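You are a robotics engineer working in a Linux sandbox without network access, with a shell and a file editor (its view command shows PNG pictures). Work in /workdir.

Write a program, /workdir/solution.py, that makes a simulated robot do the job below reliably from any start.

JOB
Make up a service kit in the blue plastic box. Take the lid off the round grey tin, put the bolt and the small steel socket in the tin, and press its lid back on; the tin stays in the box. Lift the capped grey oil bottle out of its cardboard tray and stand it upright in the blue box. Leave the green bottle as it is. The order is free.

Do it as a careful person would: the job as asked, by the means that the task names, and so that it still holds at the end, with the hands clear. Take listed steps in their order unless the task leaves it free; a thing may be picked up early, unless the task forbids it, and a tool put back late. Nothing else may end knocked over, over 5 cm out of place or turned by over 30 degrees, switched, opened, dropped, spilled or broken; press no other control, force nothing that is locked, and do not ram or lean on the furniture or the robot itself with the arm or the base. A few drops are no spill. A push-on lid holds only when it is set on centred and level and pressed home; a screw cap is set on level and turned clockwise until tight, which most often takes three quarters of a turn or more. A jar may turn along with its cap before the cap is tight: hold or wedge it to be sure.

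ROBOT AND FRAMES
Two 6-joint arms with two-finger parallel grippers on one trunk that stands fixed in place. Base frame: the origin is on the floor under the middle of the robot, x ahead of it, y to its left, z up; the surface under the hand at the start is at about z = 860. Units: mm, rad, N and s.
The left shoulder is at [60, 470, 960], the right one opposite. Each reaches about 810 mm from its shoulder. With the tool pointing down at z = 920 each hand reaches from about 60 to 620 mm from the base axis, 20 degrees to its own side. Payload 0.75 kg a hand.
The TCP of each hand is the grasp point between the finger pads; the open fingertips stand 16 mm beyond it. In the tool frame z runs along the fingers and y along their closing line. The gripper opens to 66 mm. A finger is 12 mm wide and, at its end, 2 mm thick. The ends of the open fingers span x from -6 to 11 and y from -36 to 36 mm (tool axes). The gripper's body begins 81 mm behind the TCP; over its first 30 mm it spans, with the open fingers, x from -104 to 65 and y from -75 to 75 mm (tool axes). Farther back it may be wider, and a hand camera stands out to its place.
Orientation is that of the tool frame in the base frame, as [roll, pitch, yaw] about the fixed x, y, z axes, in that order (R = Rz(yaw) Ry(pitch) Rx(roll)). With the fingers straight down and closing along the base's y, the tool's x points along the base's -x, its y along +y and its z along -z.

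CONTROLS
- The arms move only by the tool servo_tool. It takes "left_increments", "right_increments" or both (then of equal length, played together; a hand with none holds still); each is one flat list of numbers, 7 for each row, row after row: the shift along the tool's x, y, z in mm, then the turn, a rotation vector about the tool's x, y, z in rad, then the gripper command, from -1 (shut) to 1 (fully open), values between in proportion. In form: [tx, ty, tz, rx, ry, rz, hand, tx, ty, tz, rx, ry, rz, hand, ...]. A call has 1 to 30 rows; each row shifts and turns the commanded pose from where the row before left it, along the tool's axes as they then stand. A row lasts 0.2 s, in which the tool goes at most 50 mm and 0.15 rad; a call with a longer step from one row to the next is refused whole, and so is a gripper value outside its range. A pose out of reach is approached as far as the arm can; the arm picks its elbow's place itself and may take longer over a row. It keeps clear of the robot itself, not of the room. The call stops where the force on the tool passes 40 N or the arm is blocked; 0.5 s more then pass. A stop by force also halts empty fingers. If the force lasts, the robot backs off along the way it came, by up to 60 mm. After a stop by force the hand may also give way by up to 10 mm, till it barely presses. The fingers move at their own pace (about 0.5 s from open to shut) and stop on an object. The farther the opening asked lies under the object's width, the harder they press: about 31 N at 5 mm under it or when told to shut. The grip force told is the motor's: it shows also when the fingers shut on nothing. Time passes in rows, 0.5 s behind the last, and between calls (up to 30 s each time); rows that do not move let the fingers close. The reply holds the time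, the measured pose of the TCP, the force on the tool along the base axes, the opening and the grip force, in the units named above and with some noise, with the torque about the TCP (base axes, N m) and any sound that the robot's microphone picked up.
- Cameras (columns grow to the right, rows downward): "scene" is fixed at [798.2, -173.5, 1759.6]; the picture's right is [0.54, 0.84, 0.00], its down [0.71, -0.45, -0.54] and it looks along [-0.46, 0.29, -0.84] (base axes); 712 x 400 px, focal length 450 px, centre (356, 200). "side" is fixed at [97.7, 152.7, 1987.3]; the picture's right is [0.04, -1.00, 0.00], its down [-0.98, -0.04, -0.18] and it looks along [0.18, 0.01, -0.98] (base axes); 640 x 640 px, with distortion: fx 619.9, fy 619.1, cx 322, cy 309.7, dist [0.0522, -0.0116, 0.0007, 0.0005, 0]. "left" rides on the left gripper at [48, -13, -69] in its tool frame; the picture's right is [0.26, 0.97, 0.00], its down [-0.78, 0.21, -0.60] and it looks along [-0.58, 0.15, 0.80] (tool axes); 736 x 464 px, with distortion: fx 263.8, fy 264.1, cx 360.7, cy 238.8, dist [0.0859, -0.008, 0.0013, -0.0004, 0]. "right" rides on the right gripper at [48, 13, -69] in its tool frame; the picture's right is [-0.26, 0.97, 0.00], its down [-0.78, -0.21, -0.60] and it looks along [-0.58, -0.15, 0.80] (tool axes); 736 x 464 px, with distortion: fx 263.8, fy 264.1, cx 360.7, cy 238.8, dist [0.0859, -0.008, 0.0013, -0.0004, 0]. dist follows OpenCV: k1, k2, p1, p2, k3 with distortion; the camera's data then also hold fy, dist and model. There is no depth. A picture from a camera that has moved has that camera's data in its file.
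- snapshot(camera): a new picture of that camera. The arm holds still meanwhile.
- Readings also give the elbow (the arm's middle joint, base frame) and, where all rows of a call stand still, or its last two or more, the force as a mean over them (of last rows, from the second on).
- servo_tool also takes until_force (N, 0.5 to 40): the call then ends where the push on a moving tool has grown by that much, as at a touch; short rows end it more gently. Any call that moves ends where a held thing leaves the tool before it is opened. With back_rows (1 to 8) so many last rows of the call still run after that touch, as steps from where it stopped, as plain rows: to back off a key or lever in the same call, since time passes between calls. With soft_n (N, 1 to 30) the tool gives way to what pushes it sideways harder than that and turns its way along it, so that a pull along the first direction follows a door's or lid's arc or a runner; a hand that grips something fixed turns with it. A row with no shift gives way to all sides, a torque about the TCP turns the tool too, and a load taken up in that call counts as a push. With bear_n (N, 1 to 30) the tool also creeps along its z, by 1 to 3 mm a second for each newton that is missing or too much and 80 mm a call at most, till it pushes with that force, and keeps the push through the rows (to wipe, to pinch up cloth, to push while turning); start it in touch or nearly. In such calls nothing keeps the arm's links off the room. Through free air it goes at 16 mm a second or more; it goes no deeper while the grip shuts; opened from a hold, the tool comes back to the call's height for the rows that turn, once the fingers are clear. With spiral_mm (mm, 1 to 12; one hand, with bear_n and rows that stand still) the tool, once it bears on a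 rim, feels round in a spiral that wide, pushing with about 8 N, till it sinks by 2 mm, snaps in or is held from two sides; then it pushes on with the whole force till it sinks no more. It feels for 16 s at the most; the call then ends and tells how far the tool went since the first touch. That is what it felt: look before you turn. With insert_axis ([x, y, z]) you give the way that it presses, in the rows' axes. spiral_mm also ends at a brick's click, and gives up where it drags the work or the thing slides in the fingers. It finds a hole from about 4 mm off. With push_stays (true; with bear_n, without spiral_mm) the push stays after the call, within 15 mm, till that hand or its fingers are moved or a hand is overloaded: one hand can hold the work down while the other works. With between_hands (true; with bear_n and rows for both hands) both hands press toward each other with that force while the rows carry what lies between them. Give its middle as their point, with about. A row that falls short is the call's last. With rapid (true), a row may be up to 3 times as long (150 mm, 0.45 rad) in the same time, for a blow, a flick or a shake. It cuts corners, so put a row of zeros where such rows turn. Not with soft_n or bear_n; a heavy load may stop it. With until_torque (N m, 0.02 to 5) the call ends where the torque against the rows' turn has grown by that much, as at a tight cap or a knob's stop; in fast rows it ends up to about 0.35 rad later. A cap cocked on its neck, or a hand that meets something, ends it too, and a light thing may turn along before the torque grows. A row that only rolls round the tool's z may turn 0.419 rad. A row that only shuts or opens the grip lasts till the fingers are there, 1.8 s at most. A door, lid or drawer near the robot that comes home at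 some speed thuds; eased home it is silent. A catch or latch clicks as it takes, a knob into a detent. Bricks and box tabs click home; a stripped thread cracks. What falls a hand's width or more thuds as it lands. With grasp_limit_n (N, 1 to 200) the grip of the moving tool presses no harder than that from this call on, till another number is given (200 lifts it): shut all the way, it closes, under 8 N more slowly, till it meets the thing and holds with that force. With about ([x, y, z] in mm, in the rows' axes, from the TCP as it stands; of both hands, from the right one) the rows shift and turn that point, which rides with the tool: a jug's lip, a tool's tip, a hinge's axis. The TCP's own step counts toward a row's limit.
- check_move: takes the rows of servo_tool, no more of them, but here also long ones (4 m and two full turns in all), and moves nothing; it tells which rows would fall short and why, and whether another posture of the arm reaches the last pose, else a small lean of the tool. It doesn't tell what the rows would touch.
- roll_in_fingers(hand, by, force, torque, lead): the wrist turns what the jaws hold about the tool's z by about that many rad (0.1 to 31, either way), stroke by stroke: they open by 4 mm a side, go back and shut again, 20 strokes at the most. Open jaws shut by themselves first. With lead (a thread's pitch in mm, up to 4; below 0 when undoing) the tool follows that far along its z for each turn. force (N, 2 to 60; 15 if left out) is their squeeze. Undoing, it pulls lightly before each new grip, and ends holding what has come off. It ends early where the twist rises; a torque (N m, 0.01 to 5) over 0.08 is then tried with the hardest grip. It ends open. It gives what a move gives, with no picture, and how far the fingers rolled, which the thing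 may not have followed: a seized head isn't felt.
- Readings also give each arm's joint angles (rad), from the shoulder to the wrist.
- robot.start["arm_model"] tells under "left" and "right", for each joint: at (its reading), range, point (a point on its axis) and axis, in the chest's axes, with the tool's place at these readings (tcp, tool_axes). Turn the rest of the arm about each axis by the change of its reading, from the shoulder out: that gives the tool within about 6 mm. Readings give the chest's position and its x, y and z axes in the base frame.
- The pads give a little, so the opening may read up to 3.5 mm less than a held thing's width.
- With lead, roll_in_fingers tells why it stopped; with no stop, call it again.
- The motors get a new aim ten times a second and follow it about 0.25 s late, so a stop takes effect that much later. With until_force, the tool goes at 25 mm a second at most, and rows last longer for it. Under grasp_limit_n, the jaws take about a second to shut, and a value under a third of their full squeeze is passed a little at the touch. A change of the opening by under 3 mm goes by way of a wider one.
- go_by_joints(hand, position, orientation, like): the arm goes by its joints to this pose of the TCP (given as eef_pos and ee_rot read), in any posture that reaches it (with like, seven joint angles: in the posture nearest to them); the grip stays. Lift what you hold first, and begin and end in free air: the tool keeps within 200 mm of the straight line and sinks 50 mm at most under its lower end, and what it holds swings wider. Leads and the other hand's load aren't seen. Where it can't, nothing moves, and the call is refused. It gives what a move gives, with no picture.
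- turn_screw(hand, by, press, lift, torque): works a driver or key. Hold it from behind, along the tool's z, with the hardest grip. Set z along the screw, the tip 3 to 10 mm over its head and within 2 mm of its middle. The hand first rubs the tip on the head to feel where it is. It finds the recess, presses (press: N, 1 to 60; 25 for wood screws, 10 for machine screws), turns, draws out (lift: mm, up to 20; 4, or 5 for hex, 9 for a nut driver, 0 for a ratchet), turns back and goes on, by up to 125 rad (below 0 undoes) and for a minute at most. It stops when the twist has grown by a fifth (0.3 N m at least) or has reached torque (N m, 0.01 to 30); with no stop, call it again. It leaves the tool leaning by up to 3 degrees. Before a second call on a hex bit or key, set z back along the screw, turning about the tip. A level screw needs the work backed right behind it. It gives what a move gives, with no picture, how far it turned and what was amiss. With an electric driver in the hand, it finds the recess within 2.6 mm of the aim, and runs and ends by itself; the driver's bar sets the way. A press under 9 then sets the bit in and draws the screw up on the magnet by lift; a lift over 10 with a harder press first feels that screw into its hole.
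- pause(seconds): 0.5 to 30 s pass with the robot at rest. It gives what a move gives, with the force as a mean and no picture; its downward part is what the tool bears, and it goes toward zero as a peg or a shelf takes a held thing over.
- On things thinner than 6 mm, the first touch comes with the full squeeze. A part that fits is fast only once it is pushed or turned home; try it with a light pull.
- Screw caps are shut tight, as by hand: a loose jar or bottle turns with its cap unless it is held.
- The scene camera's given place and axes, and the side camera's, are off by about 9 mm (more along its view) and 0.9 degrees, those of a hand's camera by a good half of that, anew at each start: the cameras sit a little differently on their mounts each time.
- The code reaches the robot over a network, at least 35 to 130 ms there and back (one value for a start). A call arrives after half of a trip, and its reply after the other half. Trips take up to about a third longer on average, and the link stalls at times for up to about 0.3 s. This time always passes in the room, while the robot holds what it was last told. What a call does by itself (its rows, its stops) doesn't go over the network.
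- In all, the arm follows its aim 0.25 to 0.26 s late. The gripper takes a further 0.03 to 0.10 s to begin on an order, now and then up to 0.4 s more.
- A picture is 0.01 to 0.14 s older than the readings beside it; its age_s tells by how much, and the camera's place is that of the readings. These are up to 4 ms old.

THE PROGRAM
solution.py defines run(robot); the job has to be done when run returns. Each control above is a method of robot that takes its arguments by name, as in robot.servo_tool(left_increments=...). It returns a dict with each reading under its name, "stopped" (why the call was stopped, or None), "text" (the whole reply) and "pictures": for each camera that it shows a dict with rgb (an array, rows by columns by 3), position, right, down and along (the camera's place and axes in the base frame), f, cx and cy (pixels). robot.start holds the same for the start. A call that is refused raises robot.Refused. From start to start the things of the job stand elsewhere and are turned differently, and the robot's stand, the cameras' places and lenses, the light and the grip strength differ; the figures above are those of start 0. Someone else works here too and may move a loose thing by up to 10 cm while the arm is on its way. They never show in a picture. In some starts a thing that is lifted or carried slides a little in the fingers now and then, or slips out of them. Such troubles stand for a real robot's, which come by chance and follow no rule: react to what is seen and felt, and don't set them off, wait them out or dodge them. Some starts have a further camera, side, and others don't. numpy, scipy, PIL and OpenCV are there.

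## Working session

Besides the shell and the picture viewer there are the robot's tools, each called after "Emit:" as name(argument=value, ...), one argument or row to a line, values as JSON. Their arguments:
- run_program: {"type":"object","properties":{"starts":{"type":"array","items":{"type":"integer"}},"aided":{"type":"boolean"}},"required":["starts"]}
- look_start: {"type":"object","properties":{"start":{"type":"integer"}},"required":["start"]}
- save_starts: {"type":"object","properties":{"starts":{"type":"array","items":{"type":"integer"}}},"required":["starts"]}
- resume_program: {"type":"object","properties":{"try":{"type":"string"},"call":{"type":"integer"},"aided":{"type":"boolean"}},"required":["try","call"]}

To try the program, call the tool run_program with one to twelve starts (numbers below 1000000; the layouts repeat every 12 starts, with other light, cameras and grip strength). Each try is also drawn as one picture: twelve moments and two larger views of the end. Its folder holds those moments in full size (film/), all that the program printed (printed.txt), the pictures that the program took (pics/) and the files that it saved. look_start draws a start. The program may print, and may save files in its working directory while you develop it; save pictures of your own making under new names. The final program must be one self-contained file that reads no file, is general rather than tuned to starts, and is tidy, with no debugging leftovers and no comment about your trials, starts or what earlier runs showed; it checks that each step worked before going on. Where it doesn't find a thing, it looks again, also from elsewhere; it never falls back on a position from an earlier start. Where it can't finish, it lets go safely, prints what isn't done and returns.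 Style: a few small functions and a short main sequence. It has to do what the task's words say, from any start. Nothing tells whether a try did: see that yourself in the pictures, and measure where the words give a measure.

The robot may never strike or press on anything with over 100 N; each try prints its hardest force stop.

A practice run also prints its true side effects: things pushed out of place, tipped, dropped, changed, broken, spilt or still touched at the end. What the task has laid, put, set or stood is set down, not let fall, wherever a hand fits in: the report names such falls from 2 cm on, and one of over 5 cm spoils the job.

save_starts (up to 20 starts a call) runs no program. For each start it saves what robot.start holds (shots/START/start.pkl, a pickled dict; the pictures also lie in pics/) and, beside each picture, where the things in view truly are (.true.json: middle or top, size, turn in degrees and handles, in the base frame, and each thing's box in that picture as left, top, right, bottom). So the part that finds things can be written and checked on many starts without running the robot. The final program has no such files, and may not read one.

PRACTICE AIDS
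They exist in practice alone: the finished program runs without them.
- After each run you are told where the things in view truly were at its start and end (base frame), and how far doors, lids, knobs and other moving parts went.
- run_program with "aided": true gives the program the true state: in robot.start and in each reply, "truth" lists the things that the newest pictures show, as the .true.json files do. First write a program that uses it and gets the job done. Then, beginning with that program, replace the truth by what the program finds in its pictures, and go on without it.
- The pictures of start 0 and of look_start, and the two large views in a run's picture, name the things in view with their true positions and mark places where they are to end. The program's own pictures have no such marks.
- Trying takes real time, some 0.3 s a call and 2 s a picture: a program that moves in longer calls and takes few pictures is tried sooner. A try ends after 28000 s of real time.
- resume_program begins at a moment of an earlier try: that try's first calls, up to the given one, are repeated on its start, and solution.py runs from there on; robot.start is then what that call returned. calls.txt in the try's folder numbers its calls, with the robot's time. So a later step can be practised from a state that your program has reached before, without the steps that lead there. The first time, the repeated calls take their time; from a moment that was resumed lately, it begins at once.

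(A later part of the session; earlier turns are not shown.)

```bash
cd /workdir && ls src dev && cat src/10_head.py src/20_view.py
```

```text
dev:
a1.py
a2.py
base.py
c1.py
c2.py
c3.py
c4.py
c5.py
cam.py
data.py
devlog.py
dry.py
e1.py
e2.py
e3.py
e4.py
e5.py
e6.py
e7.py
e8.py
ecommon.py
err.pkl
err.py
err2.py
err3.py
fing.py
holes.py
lay.py
mk.sh
mont.py
none.py
p1.py
p2.py
p3.py
q1.py
q2.py
q3.py
q4.py
s1.py
s2.py
s3.py
set.pkl
show.py
t1.py

src:
10_head.py
20_view.py
30_arm.py
40_things.py
50_plan.py
60_work.py
"""Make up the service kit: bolt and socket into the tin, lid back on, oil bottle into the box.

Each arm calibrates itself on the bench's grid of holes, so that pictures and moves share one
frame. Things are found by fitting their known shapes to the pictures. Units: mm, rad, N.
"""
import collections
import contextlib
import copy
import itertools

import cv2
import numpy as np
from scipy import ndimage
from scipy.spatial import cKDTree
from scipy.spatial.transform import Rotation

BENCH = 860.0
HOLE_PITCH = 101.6
UP = np.array([0.0, 0.0, 1.0])


class Trouble(Exception):
    """A step could not be done."""


# ---------------------------------------------------------------- geometry

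def turn(vector):
    return cv2.Rodrigues(np.asarray(vector, float))[0]


def rotvec(matrix):
    return Rotation.from_matrix(matrix).as_rotvec()


def length(vector):
    return np.linalg.norm(vector, axis=-1)


def unit(vector):
    return vector / length(vector)[..., None]


def toward(angle):
    return np.array([np.cos(angle), np.sin(angle), 0.0])


def bearing(vector):
    return np.arctan2(vector[1], vector[0])


def wrapped(angle, period=2 * np.pi):
    return (angle + period / 2) % period - period / 2


def lattice(*axes):
    return np.stack(np.meshgrid(*axes, indexing="ij"), -1)


def at_height(place, z):
    return np.array([place[0], place[1], z], float)


def attitude(heading, lean=0.0, lean_to=None):
    """Tool axes: fingers down, camera facing `heading`, fingertips leaning toward `lean_to`."""
    side = np.cross(toward(heading if lean_to is None else lean_to), UP)
    return turn(lean * side) @ turn(heading * UP) @ np.diag([-1.0, 1.0, -1.0])


def slopes(function, x, steps):
    """A function's value and its Jacobian by finite differences."""
    value = function(x)
    return value, np.stack([(function(x + d) - value) / d.sum() for d in np.diag(steps)], -1)


# ---------------------------------------------------------------- pictures

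class View:
    """A picture with the place, axes and lens of its camera."""

    def __init__(self, picture):
        self.rgb = np.ascontiguousarray(picture["rgb"][..., :3], np.uint8)
        self.place = np.array(picture["position"], float)
        self.axes = turn(rotvec(np.transpose([picture[k] for k in ("right", "down", "along")])))
        self.focal = np.array([picture["f"], picture.get("fy", picture["f"])], float)
        self.centre = np.array([picture["cx"], picture["cy"]], float)
        self.lens = np.array(picture.get("dist", np.zeros(5)), float)
        self.grey = cv2.cvtColor(self.rgb, cv2.COLOR_RGB2GRAY).astype(np.float32)
        self.nodes = np.zeros((0, 3))  # the bench's holes that it shows
        brightness = cv2.blur(self.rgb.max(2), (3, 3))
        _, labels, sizes, _ = cv2.connectedComponentsWithStats((brightness < 0.3 * np.percentile(brightness, 95)).view(np.uint8))
        black = (labels > 0) & (sizes[labels, cv2.CC_STAT_AREA] > 2000)
        self.clear = cv2.erode((~black).view(np.uint8), np.ones((7, 7), np.uint8))  # not hidden by the robot

    def project(self, points):
        local = (points - self.place) @ self.axes
        x, y = (local[..., i] / np.maximum(local[..., 2], 1e-3) for i in (0, 1))
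        k1, k2, p1, p2, k3 = self.lens
        r2 = np.minimum(x * x + y * y, 4)
        gain = 1 + r2 * (k1 + r2 * (k2 + r2 * k3)) + 2 * (p1 * y.clip(-2, 2) + p2 * x.clip(-2, 2))
        return np.stack([x * gain + p2 * r2, y * gain + p1 * r2], -1) * self.focal + self.centre

    def rays(self, pixels):
        flat = ((np.asarray(pixels, float) - self.centre) / self.focal).reshape(-1, 1, 2)
        flat = cv2.undistortPointsIter(flat, np.eye(3), self.lens, None, None, (3, 20, 1e-8))[:, 0]
        return unit(np.c_[flat, np.ones(len(flat))]) @ self.axes.T

    def on_level(self, pixels, z):
        """Where the rays of these pixels meet the level z."""
        rays = self.rays(pixels)
        return self.place + rays * ((z - self.place[2]) / np.minimum(rays[:, 2], -1e-3))[:, None]


def sample(image, pixels, outside=np.nan):
    return ndimage.map_coordinates(image, [pixels[..., 1], pixels[..., 0]], order=1, cval=outside)


def find_holes(view):
    """The pixels of the small round dark spots on the bench."""
    grey = cv2.GaussianBlur(view.grey, (0, 0), 0.7)
    ground = cv2.morphologyEx(grey, cv2.MORPH_CLOSE, np.ones((31, 31), np.uint8))
    shade = grey / np.maximum(ground, 1)
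    labels, _ = ndimage.label((shade < 0.66) & (ground > 60))
    holes = []
    for index, (rows, columns) in enumerate(ndimage.find_objects(labels), 1):
        y, x = np.nonzero(labels[rows, columns] == index)
        around = shade[max(rows.start - 3, 0):rows.stop + 3, max(columns.start - 3, 0):columns.stop + 3]
        if not 2 < len(x) < 900 or around.shape != (y.max() + 7, x.max() + 7):
            continue
        if min(around[[0, -1]].min(), around[:, [0, -1]].min()) < 0.7:
            continue
        pixel = np.average([x, y], 1, 1 - around[y + 3, x + 3]) + [columns.start, rows.start]
        spot = view.on_level(pixel + [[0, 0], [1, 0], [0, 1]], BENCH)[:, :2]
        scale = spot[1:] - spot[0]
        narrow, wide = 4 * np.sqrt(np.linalg.eigvalsh(scale.T @ (np.cov(x, y) + np.eye(2) / 12) @ scale))
        if 3 < narrow and wide < min(11, 1.8 * narrow):
            holes.append(pixel)
    return np.reshape(holes, (-1, 2))


def guess_grid(view, holes, swing):
    """Lay the holes on the bench, turning the camera by up to `swing` so that they form a grid.

    Gives their places, and the place of one node of that grid.
    """
    tilt = np.arange(-swing, swing + 1e-3, 0.0105)
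    turns = Rotation.from_rotvec(lattice(tilt, tilt, tilt).reshape(-1, 3)).as_matrix()
    rays = view.rays(holes) @ turns.transpose(0, 2, 1)
    spots = view.place[:2] + rays[..., :2] * (BENCH - view.place[2]) / np.minimum(rays[..., 2:], -0.05)
    waves = np.exp(2j * np.pi * spots / HOLE_PITCH).sum(1)
    best = np.abs(waves).sum(1).argmax()
    return spots[best], np.angle(waves[best]) * HOLE_PITCH / (2 * np.pi)


def robust_update(misses, mean, cov, noise, start=None):
    """Bayes update of a Gaussian by the residuals `misses(x)`, of which some may be outliers.

    Gives the new mean and covariance, and the residuals that are left.
    """
    x = mean if start is None else start
    prior = np.linalg.inv(cov)
    for width in noise * np.array([30, 10, 4, 2, 2]):
        miss, jacobian = slopes(misses, x, 1e-3 * np.sqrt(np.diag(cov)))
        weight = 1 / (1 + (miss * miss).sum(1) / width ** 2) ** 2 / (width / 2) ** 2
        information = prior + np.einsum("n,nki,nkj->ij", weight, jacobian, jacobian)
        pull = prior @ (mean - x) - np.einsum("n,nki,nk->i", weight, jacobian, miss)
        x = x + np.linalg.solve(information, pull)
    return x, np.linalg.inv(information), length(misses(x))


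def align(posed, errors, doubt, grid, swing=0.0):
    """Learn a camera's errors from the bench's holes in its picture, `posed(errors)`.

    Gives the errors, their covariance and a node of the grid; all as before if the holes do not fit.
    """
    view, lost = posed(errors), not errors.any()
    holes, needed = find_holes(view), 6 if lost else 1
    if len(holes) < needed:
        return errors, doubt, grid
    spots, node = guess_grid(view, holes, swing) if lost else (view.on_level(holes, BENCH)[:, :2], grid)
    off = wrapped(spots - node, HOLE_PITCH)
    anchor = node if grid is None else grid
    near = length(off) < 22
    nodes = np.c_[spots - off + wrapped(anchor - node, HOLE_PITCH), np.full(len(off), BENCH)][near]
    if near.any():
        better, surer, left = robust_update(lambda e: posed(e).project(nodes) - holes[near],
                                            errors, doubt, 0.6 if lost else 0.3)
        view.holes = (left < 1).sum(), len(holes)  # DEV
        if (left < 1).sum() >= max(needed, len(left) / 2):
            view.nodes = nodes[left < 1]
            return better, surer, anchor
    return errors, doubt, grid


def fixed_view(picture, grid):
    """The view of a fixed camera, with its pose corrected."""
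    view = View(picture)
    place, axes = view.place, view.axes

    def posed(errors):
        view.place, view.axes = place + errors[:3], turn(errors[3:]) @ axes
        return view

    return posed(align(posed, np.zeros(6), np.diag(np.repeat([10, 0.015], 3) ** 2), grid)[0])


def fit_outline(looks, outline, guess, spread, reaches):
    """Move a shape till its outline lies where each look's image falls most steeply.

    `looks` are (view, image) pairs; `outline(view, x)` gives pixels and outward normals.
    Gives the shape's parameters and the share of its visible outline that was met.
    """
    x = guess = np.array(guess, float)
    for reach in reaches:
        steps = np.arange(-reach - 1, reach + 1.1, 0.25)
        edges = []
        for view, image in looks:
            pixels, normals = outline(view, x)
            profile = sample(image, pixels[:, None] + steps[:, None] * normals[:, None])
            fall = np.nan_to_num(profile[:, :-8] - profile[:, 8:])
            clear = fall.max(1) > max(0.25 * np.percentile(fall.max(1), 80), 1e-3)
            edge = pixels + normals * steps[4 + fall.argmax(1), None]
            edges.append((view, edge[clear], normals[clear], clear, np.isfinite(profile).all(1).sum()))

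        def misses(x):
            return np.concatenate([((outline(view, x)[0][clear] - edge) * normals).sum(1, keepdims=True)
                                   for view, edge, normals, clear, _ in edges])

        x, _, left = robust_update(misses, guess, np.diag(np.square(spread)), max(0.4, reach / 8), x)
    return x, (left < 1).sum() / max(sum(e[-1] for e in edges), 30)
```

```bash
cd /workdir && cat src/30_arm.py src/40_things.py
```

```text
# ---------------------------------------------------------------- arms

JOINTS = [0, 1, 3, 4, 5, 6]
MARGIN = np.array([0.1, 0.1, 0.35, 0.1, 0.08, 0.3])  # kept from the joints' stops
OPEN = 66.0
FINGERTIP = 16.0
FINGER_EDGE = np.array([[10.4, 11.0, -8], [5.7, 0.4, 16], [-4.5, 0.2, 16], [-12.2, 2.0, -8]])
PAD_MIDDLE = np.array([2.3, 0.0, 0.0])
PLAY = np.array([0.002, 0.015, 0.006, 0.0025, 0.004, 0.0025])  # how far friction holds each joint back
# An arm's errors: joint zeros, shift and tilt of its foot, shift of the pads, turn of the camera,
# and last a shift and a turn that hold for one picture only.
ARM_ERRORS = np.repeat([0.05, 12, 0.003, 1.2, 0.005, 0.6, 0.002], [6, 3, 3, 3, 3, 3, 3])
ARM_DRIFT = np.r_[0.025 * ARM_ERRORS[:12], np.zeros(6), ARM_ERRORS[18:]]


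def finger_outline(view, mount):
    """The edges of the open fingers, for a camera shifted and turned on its mount (tool frame)."""
    shares = np.linspace(0.12, 0.88, 12)[:, None, None]
    sides = [(FINGER_EDGE + [0, OPEN / 2, 0]) * [1, side, 1] for side in (1, -1)]
    starts, ends = np.vstack([sides[0][:-1], sides[1][1:]]), np.vstack([sides[0][1:], sides[1][:-1]])
    here, ahead = (view.project(view.place + (starts + s * (ends - starts) - view.place - mount[:3])
                                @ turn(mount[3:])).reshape(-1, 2) for s in (shares, shares + 0.01))
    return here, unit(ahead - here) @ [[0, 1], [-1, 0]]


def eased(span):
    """Shares of a way, row by row, that begin and end gently; `span` is its length in rows at full pace."""
    shares = np.linspace(0, 1, 2 + int(1.5 * span))[1:]
    return shares ** 2 * (3 - 2 * shares)


def arc(start, goal, pace):
    """Joint readings, row by row, evenly from one set to another; no row goes over `pace` mm."""
    span = np.abs(goal - start) @ [700, 700, 500, 320, 320, 320] / pace
    return list(start + np.outer(eased(span), goal - start))


class Arm:
    """One arm with its gripper and camera, moved by the true pose of the middle of its pads."""

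    def __init__(self, robot, side):
        self.robot, self.side = robot, side
        self.model = {key: np.array(value, float) for key, value in robot.start["arm_model"][side].items()}
        self.chest = np.array(robot.start["chest position"], float)
        self.shoulder = self.chest + self.model["point"][1]
        self.upright = self.chain(np.zeros(6))
        self.errors, self.doubt = np.zeros(len(ARM_ERRORS)), np.diag(ARM_ERRORS ** 2)
        self.grid = None
        self.opening, self.load = OPEN, None
        self.note(robot.start)
        self.aim, self.play, self.sag = self.read, np.zeros(6), np.zeros(6)
        view = View(robot.start["pictures"][side])
        self.stated_mount = (view.place - self.read[0]) @ self.read[1], self.read[1].T @ view.axes
        self.mount = self.stated_mount

    def note(self, reply):
        def get(name):
            return np.array(reply[f"{self.side}_{name}"], float)

        self.read = get("eef_pos"), Rotation.from_euler("xyz", get("ee_rot")).as_matrix()
        self.force, self.width = get("wrist_force"), float(get("width"))
        self.joints = get("joint angles")[JOINTS]

    # ---- kinematics

    def chain(self, joints):
        """The tool's place and axes at these joint angles, and each joint's place and axis."""
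        axes, shift, pivots, hinges = np.eye(3), self.chest, [], []
        for index, angle in zip(JOINTS, joints):
            point, hinge = self.model["point"][index], unit(self.model["axis"][index])
            pivots.append(shift + axes @ point)
            hinges.append(axes @ hinge)
            axes = axes @ turn(hinge * (angle - self.model["at"][index]))
            shift = pivots[-1] - axes @ point
        return (shift + axes @ self.model["tcp"], axes @ self.model["tool_axes"].T,
                np.array(pivots), np.array(hinges))

    def corrected(self, read, joints, errors):
        """The true pose that belongs to a pose as read."""
        place, axes = self.chain(joints)[:2]
        true_place, true_axes = self.chain(joints + errors[:6])[:2]
        tilt = turn(errors[9:12] + errors[21:24])
        axes = tilt @ true_axes @ axes.T @ read[1]
        place = read[0] + true_place - place + errors[6:9] + errors[18:21]
        place = place + np.cross(errors[9:12], place - self.shoulder)
        return place + axes @ (PAD_MIDDLE + errors[12:15]), axes

    @property
    def pose(self):
        return self.corrected(self.read, self.joints, self.errors)

    def plain_joints(self, place, axes):
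        """The joint angles of a faultless arm for this pose, with the elbow up."""
        tool, _, pivots, hinges = self.upright
        upper, fore = length(pivots[[2, 4]] - pivots[[1, 2]])
        crook = np.arcsin((pivots[2] - pivots[1])[0] / upper)
        wrist = place - length(tool - pivots[4]) * axes[:, 2] - pivots[1]
        bend = np.arccos(np.clip((wrist @ wrist - upper ** 2 - fore ** 2) / (2 * upper * fore), -1, 1))
        pitch = np.arctan2(length(wrist[:2]), wrist[2]) - np.arctan2(fore * np.sin(bend), upper + fore * np.cos(bend))
        hand = turn([0, -pitch - bend, 0]) @ turn(-bearing(wrist) * UP) @ axes
        roll = wrapped(bearing(hand[:, 2]), np.pi) * min(1, 10 * length(hand[:2, 2]))
        hand = turn(-roll * UP) @ hand
        angles = [bearing(wrist), pitch - crook, bend + crook, roll, np.arctan2(*hand[::2, 2]), np.arctan2(*hand[1, :2])]
        return angles * np.sign(hinges.sum(1))

    def solve(self, place, axes):
        """The joint readings that put the pads in this pose, or None where it is out of reach."""
        joints = self.plain_joints(place, axes) - self.errors[:6]
        now, now_axes = self.corrected(self.chain(joints)[:2], joints, self.errors)
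        joints = self.plain_joints(2 * place - now, axes @ now_axes.T @ axes) - self.errors[:6]
        low, high = self.model["range"][JOINTS].T
        return joints if (np.minimum(joints - low, high - joints) > MARGIN).all() else None

    # ---- calibration

    def calibrate_mount(self, picture):
        """Find where the camera sits from how it sees the open fingers."""
        view = View(picture)
        view.place, view.axes = self.stated_mount
        dark = cv2.GaussianBlur(130 - np.minimum(view.rgb.max(2), 130).astype(np.float32), (0, 0), 0.8)

        def contrast(shift):
            pixels, normals = finger_outline(view, np.r_[shift, 0, 0, 0])
            return np.minimum(sample(dark, pixels - 3 * normals, 0) - sample(dark, pixels + 3 * normals, 0), 50).sum()

        span = np.arange(-17.0, 17.1, 2)
        shift = max(lattice(span, span, 1.5 * span[2:-2]).reshape(-1, 3), key=contrast)
        mount, share = fit_outline([(view, dark)], finger_outline, np.r_[shift, 0, 0, 0],
                                   [10] * 3 + [0.005] * 3, (8, 4, 2))
        if share < 0.5:
            raise Trouble(f"the {self.side} camera does not show its fingers")
        self.mount = view.place + mount[:3], turn(mount[3:]) @ view.axes

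    def register(self, picture):
        """Learn the arm's errors from the holes in a picture, and give it its true camera pose."""
        view = View(picture)
        axes = view.axes @ self.stated_mount[1].T
        read = view.place - axes @ self.stated_mount[0], axes

        def posed(errors):
            place, axes = self.corrected(read, self.joints, errors)
            axes = axes @ turn(errors[15:18])
            view.place, view.axes = place + axes @ self.mount[0], axes @ self.mount[1]
            return view

        self.errors[18:] = self.doubt[18:] = self.doubt[:, 18:] = 0
        self.doubt += np.diag(ARM_DRIFT * np.repeat([1, 8 if self.load else 1], [18, 6])) ** 2
        self.errors, self.doubt, self.grid = align(posed, self.errors, self.doubt, self.grid, 0.175)
        return posed(self.errors)

    def look(self):
        return self.register(self.robot.snapshot(camera=self.side)["pictures"][self.side])

    # ---- motion

    def line(self, start, goal, pace):
        """Joint readings, row by row, along the straight line between two poses; None where out of reach."""
        shift, twist = goal[0] - start[0], rotvec(goal[1] @ start[1].T)
        return [self.solve(start[0] + share * shift, turn(share * twist) @ start[1])
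                for share in eased(max(length(shift), 320 * length(twist)) / pace)]

    def send(self, aims):
        """Command these poses row by row, with the fingers at `opening`."""
        for first in range(0, len(aims), 30):
            rows = []
            for place, axes in aims[first:first + 30]:
                rows += [*(place - self.aim[0]) @ self.aim[1], *rotvec(self.aim[1].T @ axes),
                         2 * self.opening / OPEN - 1]
                self.aim = place, axes
            reply = self.robot.servo_tool(**{f"{self.side}_increments": [float(x) for x in rows]})
            self.note(reply)
            if reply.get("heard") or reply["stopped"]: log('   heard', reply.get("heard"), reply["stopped"], reply["time_s"])  # DEV
            if reply["stopped"]:
                self.aim, self.play, self.sag = self.read, np.zeros(6), np.zeros(6)
            if self.load and self.width < self.load.thing.hold.width / 2:
                thing, self.load = self.load.thing, None
                raise Trouble(f"the {thing.name} slipped out of the fingers")
            if reply["stopped"]:
                raise Trouble(f"the {self.side} arm {reply['stopped']}")

    def drive(self, way, free=True):
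        """Steer through these joint readings, one to a row.

        The order leads each joint by its sag and by the play that its friction has to take up.
        In `free` air, what the joints still lack at the end is put down to sag.
        """
        if any(joints is None for joints in way):
            raise Trouble(f"the way is out of the {self.side} hand's reach")
        orders, play = [], self.play
        for before, joints in zip([self.joints, *way], way):
            play = np.clip(play + 20 * (joints - before), -PLAY, PLAY)
            orders.append(joints + self.sag + play)
        self.send([self.chain(order)[:2] for order in orders + orders[-1:]])
        lag = orders[-1] - self.joints
        self.play = np.clip(lag - self.sag, -PLAY, PLAY)
        self.sag = np.clip(lag - self.play, -0.08, 0.08) if free else self.sag

    def move(self, place, axes, pace=20, free=True):
        self.drive(self.line(self.pose, (place, axes), pace), free)

    def settle(self, place, axes, within=1.0):
        """Work off friction and sag till the hand is `within` so many mm of a pose in free air."""
        for tries in range(10):
            now, now_axes = self.pose
            miss = np.r_[place - now, 70 * rotvec(axes @ now_axes.T)]
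            log('      settle', miss[:3], np.degrees(miss[3:] / 70), 1000 * self.sag)  # DEV
            if length(miss[:3]) > 4 + 14 * 0.7 ** tries:
                raise Trouble(f"the {self.side} hand did not get to where it was sent")
            if length(miss.reshape(2, 3)).max() < within:
                break
            _, _, pivots, hinges = self.chain(self.joints)
            jacobian = np.c_[np.cross(hinges, now - pivots), 70 * hinges].T
            step = np.linalg.solve(jacobian.T @ jacobian + np.diag((3000 * PLAY) ** 2), jacobian.T @ miss)
            step[length(jacobian.T) * np.abs(step) < 0.3 * within] = 0
            self.drive(arc(self.joints, self.joints + step, 15))

    def grip(self, opening):
        self.opening = opening
        self.send([self.aim] * 4)

# ---------------------------------------------------------------- things

def contrast(rgb, more, less):
    """How far one colour channel outshines another, from -1 to 1."""
    more, less = rgb[..., more].astype(np.float32), rgb[..., less].astype(np.float32)
    return (more - less) / (more + less + 20)


def ramp(value, low, high):
    return np.clip((value - low) / (high - low), 0, 1)


def blue(rgb):
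    return ramp(contrast(rgb, 2, 0), 0.12, 0.34)


def red(rgb):
    return ramp(contrast(rgb, 0, 1), 0.2, 0.4)


def green(rgb):
    return ramp(np.minimum(contrast(rgb, 1, 0), contrast(rgb, 1, 2)), 0.08, 0.2)


def brown(rgb):
    return ramp(contrast(rgb, 0, 2), 0.1, 0.24) * (1 - red(rgb)) * (1 - green(rgb))


def rings(*sections):
    """A shape as level rings of points, each ring (height, half length, half width, corner radius)."""
    way = np.array([toward(angle) for angle in (np.arange(32) + 0.5) * np.pi / 16])
    return np.array([np.sign(way) * [a - r, b - r, 0] + r * way + z * UP for z, a, b, r in sections])


def lathe(*sections):
    """A round shape from its (height, radius) sections."""
    return rings(*[(z, r, r, r) for z, r in sections])


def laid(shape, height):
    """A shape laid along x, with its axis at this height."""
    return shape[..., [2, 0, 1]] + height * UP


def facets(shape):
    """The four-sided facets between a shape's rings."""
    ahead = np.roll(shape, 1, 1)
    return np.stack([shape[:-1], ahead[:-1], ahead[1:], shape[1:]], 2).reshape(-1, 4, 3)


def skin(shape):
    """Points a few millimetres apart all over a shape's facets."""
    points = []
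    for a, b, c, d in facets(shape):
        shares = [np.linspace(0, 1, 2 + int(length(side) / 6)) for side in (c - d, d - a)]
        u, v = lattice(*shares).reshape(-1, 2).T
        points.append(a + np.outer(u, b - a) + np.outer(v, d - a) + np.outer(u * v, a - b + c - d))
    points = np.vstack(points)
    return points[np.unique(np.round(points / 3), axis=0, return_index=True)[1]]


class Thing:
    """A thing that stands at `place`, turned by `yaw`.

    It is found by its marks: runs of its rings, whose outline is sought `height` above its foot.
    With a `tint` they are patches of that colour; without, they are bare metal.
    """

    def __init__(self, name, shape, marks, height, tint, enough, hold=None, foot=BENCH):
        self.name, self.shape, self.skin, self.enough, self.hold = name, shape, skin(shape), enough, hold
        self.marks, self.height, self.tint = [shape[run].reshape(-1, 3) for run in marks], height, tint
        self.radius = length(shape[..., :2]).max()
        self.place, self.yaw, self.score = foot * UP, 0.0, 0.0

    def moved(self, place, yaw, score=0.0):
        twin = copy.copy(self)
        twin.place, twin.yaw, twin.score = place, yaw, score
        return twin

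    def become(self, found):
        """Take on the place and form of what was found, if that is sure enough; tell whether it is."""
        if found.score >= self.enough:
            vars(self).update(vars(found))
        return found.score >= self.enough

    def covers(self, points, margin=0.0):
        """Whether points lie over the rectangle round the thing."""
        local = (points - self.place) @ turn(self.yaw * UP)
        return (np.abs(local) < self.shape.max((0, 1)) + margin)[..., :2].all(-1)

    def posed(self, points):
        return self.place + points @ turn(self.yaw * UP).T

    def outline(self, eye):
        """Points along the marks' outlines as seen from `eye` (complex, from `place`), their outward
        normals, and for each the side that it belongs to: four to a mark."""
        points, normals, sides = [], [], []
        for mark in self.marks:
            flat = (cast(self.posed(mark), eye, self.place[2] + self.height) - self.place)[:, :2]
            corners = cv2.convexHull(flat.astype(np.float32))[:, 0] @ [1, 1j]
            corners = np.append(corners, corners[0])
            way = np.r_[0, np.cumsum(np.abs(np.diff(corners)))]
            stops = np.linspace(0, way[-1], int(np.clip(way[-1] / 2.5, 28, 64)), endpoint=False) + 0.3
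            here, ahead = np.interp([stops, stops + 0.1], way, corners)
            points.append(here)
            normals.append(-1j * (ahead - here) / np.abs(ahead - here))
            sides.append(4 * len(sides) + np.round((np.angle(normals[-1]) - self.yaw) * 2 / np.pi).astype(int) % 4)
        return np.concatenate(points), np.concatenate(normals), np.concatenate(sides)


def cast(points, eye, z):
    """Where points seem to lie on the level z, as seen from `eye`."""
    rays = points - eye
    return eye + rays * (z - eye[2]) / np.minimum(rays[..., 2:], -20)


def level_cells(middle, reach, step, z):
    counts = (np.broadcast_to(reach, 2) / step).astype(int)
    return lattice(*[m + step * np.arange(-n, n + 1) for m, n in zip(middle, counts)], [z])[:, :, 0]


def level_picture(view, cells, screens):
    """What a view shows at level cells, and where neither the robot nor the screens hide them."""
    pixels = view.project(cells).astype(np.float32)
    corner, step = cells[0, 0], cells[1, 0, 0] - cells[0, 0, 0]
    hidden = np.zeros(cells.shape[:2], np.uint8)
    for thing in screens:
        walls = thing.posed(facets(thing.shape))
        for shadow in (cast(walls[walls[..., 2].max(1) > corner[2]], view.place, corner[2]) - corner) / step:
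            cv2.fillConvexPoly(hidden, shadow[:, 1::-1].astype(np.int32), 1)
    hidden = cv2.dilate(hidden, np.ones((1 + 2 * int(4 / step),) * 2, np.uint8))
    return (cv2.remap(view.rgb, pixels, None, cv2.INTER_LINEAR, borderMode=cv2.BORDER_REPLICATE),
            cv2.remap(view.clear, pixels, None, cv2.INTER_NEAREST) > hidden)


def edge_fields(views, tint, cells, screens):
    """Each view's share of the edges at level cells, as complex numbers that add up to 1 at most.

    They point out of a tint's patch. Without a tint their angle is doubled, so that both ways agree.
    """
    step = cells[1, 0, 0] - cells[0, 0, 0]
    blur = max(1, 1.2 / step) if tint else max(0.7, 0.6 / step)
    fields, total = [], 0.1
    for view in views:
        rgb, seen = level_picture(view, cells, screens)
        image = tint(rgb) if tint else np.log(rgb.mean(2, np.float32) + 25)
        along_x, along_y = np.gradient(cv2.GaussianBlur(image, (0, 0), blur))
        fall = -(along_x + 1j * along_y) * 2.5 * blur
        weight = (seen * (view.focal[0] / length(cells - view.place)) ** 2).astype(np.float32)
        fields.append(weight * (fall if tint else fall ** 2 / (np.abs(fall) ** 2 + 0.01)))
        total = total + weight
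    return [(field / total).astype(np.complex64) for field in fields]


def match(thing, groups, reach, step, turns, screens, count=1):
    """Copies of a thing, shifted and turned to where its outline best meets the edges, each with a `score`.

    `groups` are (eye, views): the outline as seen from each eye is sought in those views.
    """
    outlines = [thing.outline(eye) for eye, _ in groups]
    pad = int(min(max(np.abs(points).max() for points, _, _ in outlines), 300) / step) + 2
    cells = level_cells(thing.place, np.add(reach, pad * step), step, thing.place[2] + thing.height)
    shares = iter(edge_fields([view for _, views in groups for view in views], thing.tint, cells, screens))
    fields = [sum(next(shares) for _ in views) for _, views in groups]
    weights = np.bincount(np.concatenate([sides for _, _, sides in outlines]))
    rows, columns = np.subtract(cells.shape[:2], 2 * pad)
    scores, angles = np.zeros((2, rows, columns), np.float32)
    for angle in turns:
        met = np.zeros((len(weights), rows, columns), np.float32)
        for field, (points, normals, sides) in zip(fields, outlines):
            ways = (normals * np.exp(1j * angle)).conj() ** (1 if thing.tint else 2) / np.bincount(sides)[sides]
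            for point, way, side in zip(points * np.exp(1j * angle) / step, ways, sides):
                i, j = pad + round(point.real), pad + round(point.imag)
                if abs(point) < pad - 1:
                    met[side] += (complex(way) * field[i:i + rows, j:j + columns]).real
        score = np.average(np.sqrt(np.maximum(met, 0)), 0, weights) ** 2
        angles[score > scores] = angle
        scores = np.maximum(scores, score)
    peaks = np.argsort(-scores * (scores == ndimage.maximum_filter(scores, 7)), None)[:count]
    return [thing.moved(cells[pad + i, pad + j] - thing.height * UP, thing.yaw + angles[i, j], scores[i, j])
            for i, j in zip(*np.unravel_index(peaks, scores.shape))]


def spot(thing, views, middle, reach, screens=()):
    """A copy of the thing where the views best show it within reach of `middle`."""
    guess, overhead = thing.moved(at_height(middle, thing.place[2]), thing.yaw), 1e6 * UP
    radius = np.abs(guess.outline(overhead)[0])
    step = max(1.5, radius.min() / 25)
    swing = 1.5 * step / radius.max() * (np.ptp(radius) > 1)
    turns = np.arange(0, np.pi * len(thing.marks), swing) if swing else [0.0]
    groups = [(view.place, [view]) for view in views]
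    return max((match(rough, groups, 16, step / 3, np.unique(np.linspace(-swing, swing, 7)), screens)[0]
                for rough in match(guess, [(overhead, views)], reach, step, turns, screens, 4)),
               key=lambda found: found.score)


def refined(thing, views):
    """A copy of a tinted thing, shifted in height too till its mark fits the views."""
    ways = np.array([toward(angle)[:2] for angle in np.arange(40) * np.pi / 20])
    mark = thing.posed(thing.marks[0])

    def outline(view, change):  # a shift, and a growth that takes up what the light does to the outline
        pixels = view.project(mark + change[:3] + change[3] * (mark - mark.mean(0)))
        return pixels[(pixels @ ways.T).argmax(0)], ways

    looks = [(view, thing.tint(view.rgb)) for view in views]
    change, share = fit_outline(looks, outline, np.zeros(4), [8, 8, 8, 0.1], (14, 7, 4, 2))
    return thing.moved(thing.place + change[:3], thing.yaw, share)


def tint_at(views, tint, points):
    """How much of a tint the views show at each of these points, as a mean over the views."""
    return np.mean([sample(tint(view.rgb), view.project(points), 0) for view in views], 0)


def bare_spots(views, screens):
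    """Places on the bench, each with the radius that is bare round it."""
    cells = level_cells((380, 0), (260, 480), 2, BENCH)
    edges = np.abs(sum(edge_fields(views, None, cells, screens)))
    labels, _ = ndimage.label(edges > 0.2, np.ones((3, 3)))
    taken = (labels > 0) & (np.bincount(labels.ravel())[labels] > 90)
    bench = np.zeros(edges.shape, np.uint8)
    holes = (np.vstack([view.nodes for view in views]) - cells[0, 0])[:, 1::-1] / 2
    cv2.fillConvexPoly(bench, cv2.convexHull(holes.astype(np.int32)), 1)
    seen = np.any([level_picture(view, cells, screens)[1] for view in views], 0)
    bare = ndimage.binary_dilation(bench, iterations=9) & seen & ~taken
    room = 2 * ndimage.distance_transform_edt(np.pad(bare, 1))[1:-1, 1:-1]
    return cells[::5, ::5].reshape(-1, 3), room[::5, ::5].ravel()


# Where the fingers take a thing: a point of it, how far the tips go beyond that point,
# the thing's width there, and how far the hand may lean.
Hold = collections.namedtuple("Hold", "point depth width leans")

BOX = rings((0, 135, 85, 12), (75, 142, 92, 12), (75, 149, 99, 18))
TRAY = rings((0, 229.5, 103, 1), (52, 229.5, 103, 1), (52, 217, 100, 1))
BOTTLE = lathe((0, 60), (147, 60), (170, 46), (192, 17), (204, 19.5), (224, 19.5), (226, 17.5), (226, 1))  # in any turn
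TIN = lathe((0, 43), (70, 43))
LID = lathe((0, 45.5), (16, 45.5), (26, 6), (35, 6), (37, 10.5), (40, 11), (44, 8), (44, 1))
BOLT = laid(lathe((-29, 1), (-29, 9.2), (-22.5, 9.2), (-22.5, 4.8), (29, 4.8)), 7.5)
SOCKET = lathe((0, 9), (28, 9), (28, 1))
LEANS = np.arange(0, 0.65, 0.1)
FLOOR = 4.0  # of the box, over the bench
SEAT = 56.0  # of the lid's edge, over the foot of the tin


def socket_forms():
    """The socket standing, and lying on its side."""
    return [Thing("socket", SOCKET, [slice(0, 2)], 28, None, 0.4, Hold(20 * UP, 6, 18, LEANS)),
            Thing("socket", laid(SOCKET - 14 * UP, 9), [slice(0, 2)], 9, None, 0.4, Hold(9 * UP, 7, 18, LEANS))]


def make_things():
    by_cap = Hold(216 * UP, 16, 40, np.arange(0.8, 1.65, 0.1))
    return [Thing("box", BOX, [slice(0, 3)], 75, blue, 0.08),
            Thing("tray", TRAY, [slice(2, 3)], 52, brown, 0.08),
            Thing("oil bottle", BOTTLE, [slice(4, 7)], 220, red, 0.15, by_cap, BENCH + 3),
            Thing("green bottle", BOTTLE, [slice(4, 7)], 220, red, 0.15, None, BENCH + 3),
            Thing("tin", TIN, [slice(1, 2)], 70, None, 0.3, None, BENCH + FLOOR),
            Thing("lid", LID, [slice(4, 7)], 40, brown, 0.2, Hold(39.5 * UP, 10, 21, LEANS[:5]), BENCH + FLOOR + SEAT),
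            Thing("bolt", BOLT, [slice(1, 3), slice(3, 5)], 7.5, None, 0.27, Hold(np.array([-3, 0, 6.5]), 5, 10, LEANS)),
            socket_forms()[0]]
```

```bash
cd /workdir && cat src/50_plan.py
```

```text
# ---------------------------------------------------------------- planning

HEADROOM = BENCH + 90  # the hands travel above this level
# A thing in the hand: its foot and its skin in the tool frame, and the tool's axes when it stood.
Load = collections.namedtuple("Load", "thing foot skin axes")


class Site:
    """The robot, and what it knows of the things on the bench."""

    def __init__(self, robot):
        self.robot, self.arms, self.views = robot, [Arm(robot, "right"), Arm(robot, "left")], []
        self.things = make_things()
        self.box, self.tray, self.oil, self.green, self.tin, self.lid, self.bolt, self.socket = self.things
        self.loose = [self.bolt, self.socket]  # the parts that are not yet in the tin

    def known(self, but=None):
        held = [arm.load.thing for arm in self.arms if arm.load]
        return [thing for thing in self.things if thing.score and thing is not but and thing not in held]


def hand_balls(opening):
    """Balls (x, y, z, radius) that cover the gripper in its tool frame; the fingertips come first."""
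    fingers = [(x * (4 + 0.145 * up), y * (opening / 2 + 1 + 0.215 * up), FINGERTIP - up, 1.2 + 0.215 * up)
               for up in (1.5, 6, 12, 19, 27, 36, 46, 58) for x in (-1, 1) for y in (-1, 1)]
    rails = [(-10, y, -105, 28) for y in range(-50, 51, 25)]
    cameras = [(52, 0, -84, 24), (30, 0, -110, 26), (-80, 0, -118, 36)]
    return np.array(fingers + rails + cameras + [(0, 0, -z, 43) for z in (135, 170, 205)])


def judge(site, arm, opening, load=None, but=None):
    """A function that tells how awkward an arm's posture is; infinite if it touches a thing or is None."""
    points = np.vstack([np.zeros(3)] + [thing.posed(thing.skin) for thing in site.known(but)])
    if load:  # the place that it came from is free
        points = points[length((points - load.thing.place)[:, :2]) > load.thing.radius + 8]
    obstacles = cKDTree(points)
    balls = np.vstack([hand_balls(opening), np.pad(load.skin if load else np.zeros((0, 3)), [(0, 0), (0, 1)])])
    radii = np.r_[balls[:, 3], np.full(16, 40)]

    def strain(joints):
        if joints is None:
            return np.inf
        place, axes, pivots, _ = arm.chain(joints + arm.errors[:6])
        links = np.linspace(pivots[[1, 2]], pivots[[2, 4]], 8).reshape(-1, 3)
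        middles = np.vstack([place + (balls[:, :3] + PAD_MIDDLE) @ axes.T, links]) + arm.errors[6:9]
        gap = (obstacles.query(middles, distance_upper_bound=75)[0] - radii).min()
        if gap < 4:
            return np.inf
        return (2 * max(1 - gap / 25, 0) ** 2 + 3 * max(0.95 - joints[2], 0) + 2 * max(0.2 - abs(joints[4]), 0)
                + 0.3 * abs(joints[3]) + 0.1 * abs(joints[5]))

    return strain


def cheapest(choices, what):
    """The choice of least cost among (cost, choice) pairs."""
    cost, choice = min(choices, key=lambda pair: pair[0], default=(np.inf, None))
    if np.isinf(cost):
        raise Trouble(f"there is no {what}")
    log('   chose', what, round(cost, 2))  # DEV
    return choice


def lowest(arm, axes):
    """How far the hand and its load reach below the pads."""
    points = np.vstack([hand_balls(arm.opening)[:4, :3], arm.load.skin if arm.load else np.zeros(3)])
    return -(points @ axes[2]).min()


def travel(site, arm, place, axes):
    """Go up, over and down to a pose, clear of all things."""
    strain, pace = judge(site, arm, max(arm.opening, arm.width), arm.load), 25 if arm.load else 42
    near = length((place - arm.pose[0])[:2]) < 40

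    def rises(end):
        least = 0 if near else max(HEADROOM + lowest(arm, end[1]) - end[0][2], 0)
        for rise in least + np.array([0, 25, 50, 80, 120, 170]):
            way = arm.line(end, (end[0] + rise * UP, end[1]), pace / 2)
            cost = max(map(strain, way[len(way) // 3:]))
            if cost < np.inf:
                yield rise / 300, way

    routes = []
    for (up_cost, up), (down_cost, down) in itertools.product(rises(arm.pose), rises((place, axes))):
        costs = [strain(joints) for joints in arc(up[-1], down[-1], 50)]
        legs = [up, arc(up[-1], down[-1], pace), down[-2::-1] + [arm.solve(place, axes)]]
        routes.append((up_cost + down_cost + max(costs) + np.mean(costs), legs))
    for leg in cheapest(routes, f"free way for the {arm.side} hand"):
        if len(leg) > 1:
            arm.drive(leg)


def grasp_place(thing, axes):
    """Where the pads go to take a thing with these tool axes, the fingertips just clear of the ground."""
    place = thing.posed(thing.hold.point) + (thing.hold.depth - FINGERTIP) * axes[:, 2]
    tips = place[2] + hand_balls(thing.hold.width)[:4, :3] @ axes[2]
    return place + max(thing.place[2] + 3 - tips.min(), 0) * UP


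def as_load(thing, place, axes):
    """A thing as it sits in a hand that has shut on it in this pose."""
    off_centre = (thing.posed(thing.hold.point) - place) @ axes * [0, 1, 0]
    return Load(thing, (thing.place - place) @ axes - off_centre,
                (thing.posed(thing.skin[::5]) - place) @ axes - off_centre, axes)


def standing_poses(site, arm, load, foot, but=None):
    """(cost, pose) pairs in which a hand would stand its load at `foot`."""
    strain = judge(site, arm, load.thing.hold.width + 26, None, load.thing)
    rise = max(HEADROOM - foot[2], 25) * UP
    ahead = load.axes @ [-1, 0, 1]
    for swing in bearing(foot - arm.shoulder) - bearing(ahead) + 0.35 * np.arange(-4, 5):
        axes = turn(swing * UP) @ load.axes
        place = foot - axes @ load.foot
        yield max(strain(arm.solve(place, axes)), strain(arm.solve(place + rise, axes))), (place, axes)


def grasps(site, arm, thing, goal=None):
    """(cost, (arm, tool axes)) pairs for taking a thing, and for standing it at `goal` if there is one."""
    strain = judge(site, arm, thing.hold.width + 26, None, thing)
    outward = bearing(thing.place - arm.shoulder)
    lying = np.ptp(thing.shape[..., 0]) > np.ptp(thing.shape[..., 1]) + 5
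    headings = thing.yaw + np.array([0, np.pi]) if lying else outward + 0.3 * np.arange(-5, 6)
    rise = max(HEADROOM - thing.place[2], 25) * UP
    for lean in thing.hold.leans:
        later = None if goal is not None else 0
        for heading in headings:
            axes = attitude(heading, lean, outward if lying else None)
            place = grasp_place(thing, axes)
            cost = max(strain(arm.solve(spot, axes)) for spot in (place, place - 35 * axes[:, 2], place + rise))
            if cost < np.inf and abs(axes[2, 1]) < 0.21:
                if later is None:
                    later = min(cost for cost, _ in standing_poses(site, arm, as_load(thing, place, axes), goal))
                yield cost + later + lean + 3 * abs(axes[2, 1]), (arm, axes)


def viewpoint(site, arm, target, back, wish=None):
    """A pose from which a hand's camera looks down on a target, with tool axes like `wish`."""
    strain, outward = judge(site, arm, OPEN, arm.load), bearing(target - arm.shoulder)
    wish = attitude(outward) if wish is None else wish
    options = [wish] + [attitude(outward + swing, lean) for swing in (0, -0.7, 0.7) for lean in np.arange(0, 1.25, 0.15)]
    poses = [(target - reach * axes[:, 2] - 0.15 * reach * toward(bearing(axes @ [-1, 0, 1])), axes)
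             for axes in options for reach in (back, 1.4 * back)]
    return cheapest([(strain(arm.solve(*pose)) + length(rotvec(pose[1] @ wish.T)) + length(pose[0] - target) / 100, pose)
                     for pose in poses], "place to look from")
```

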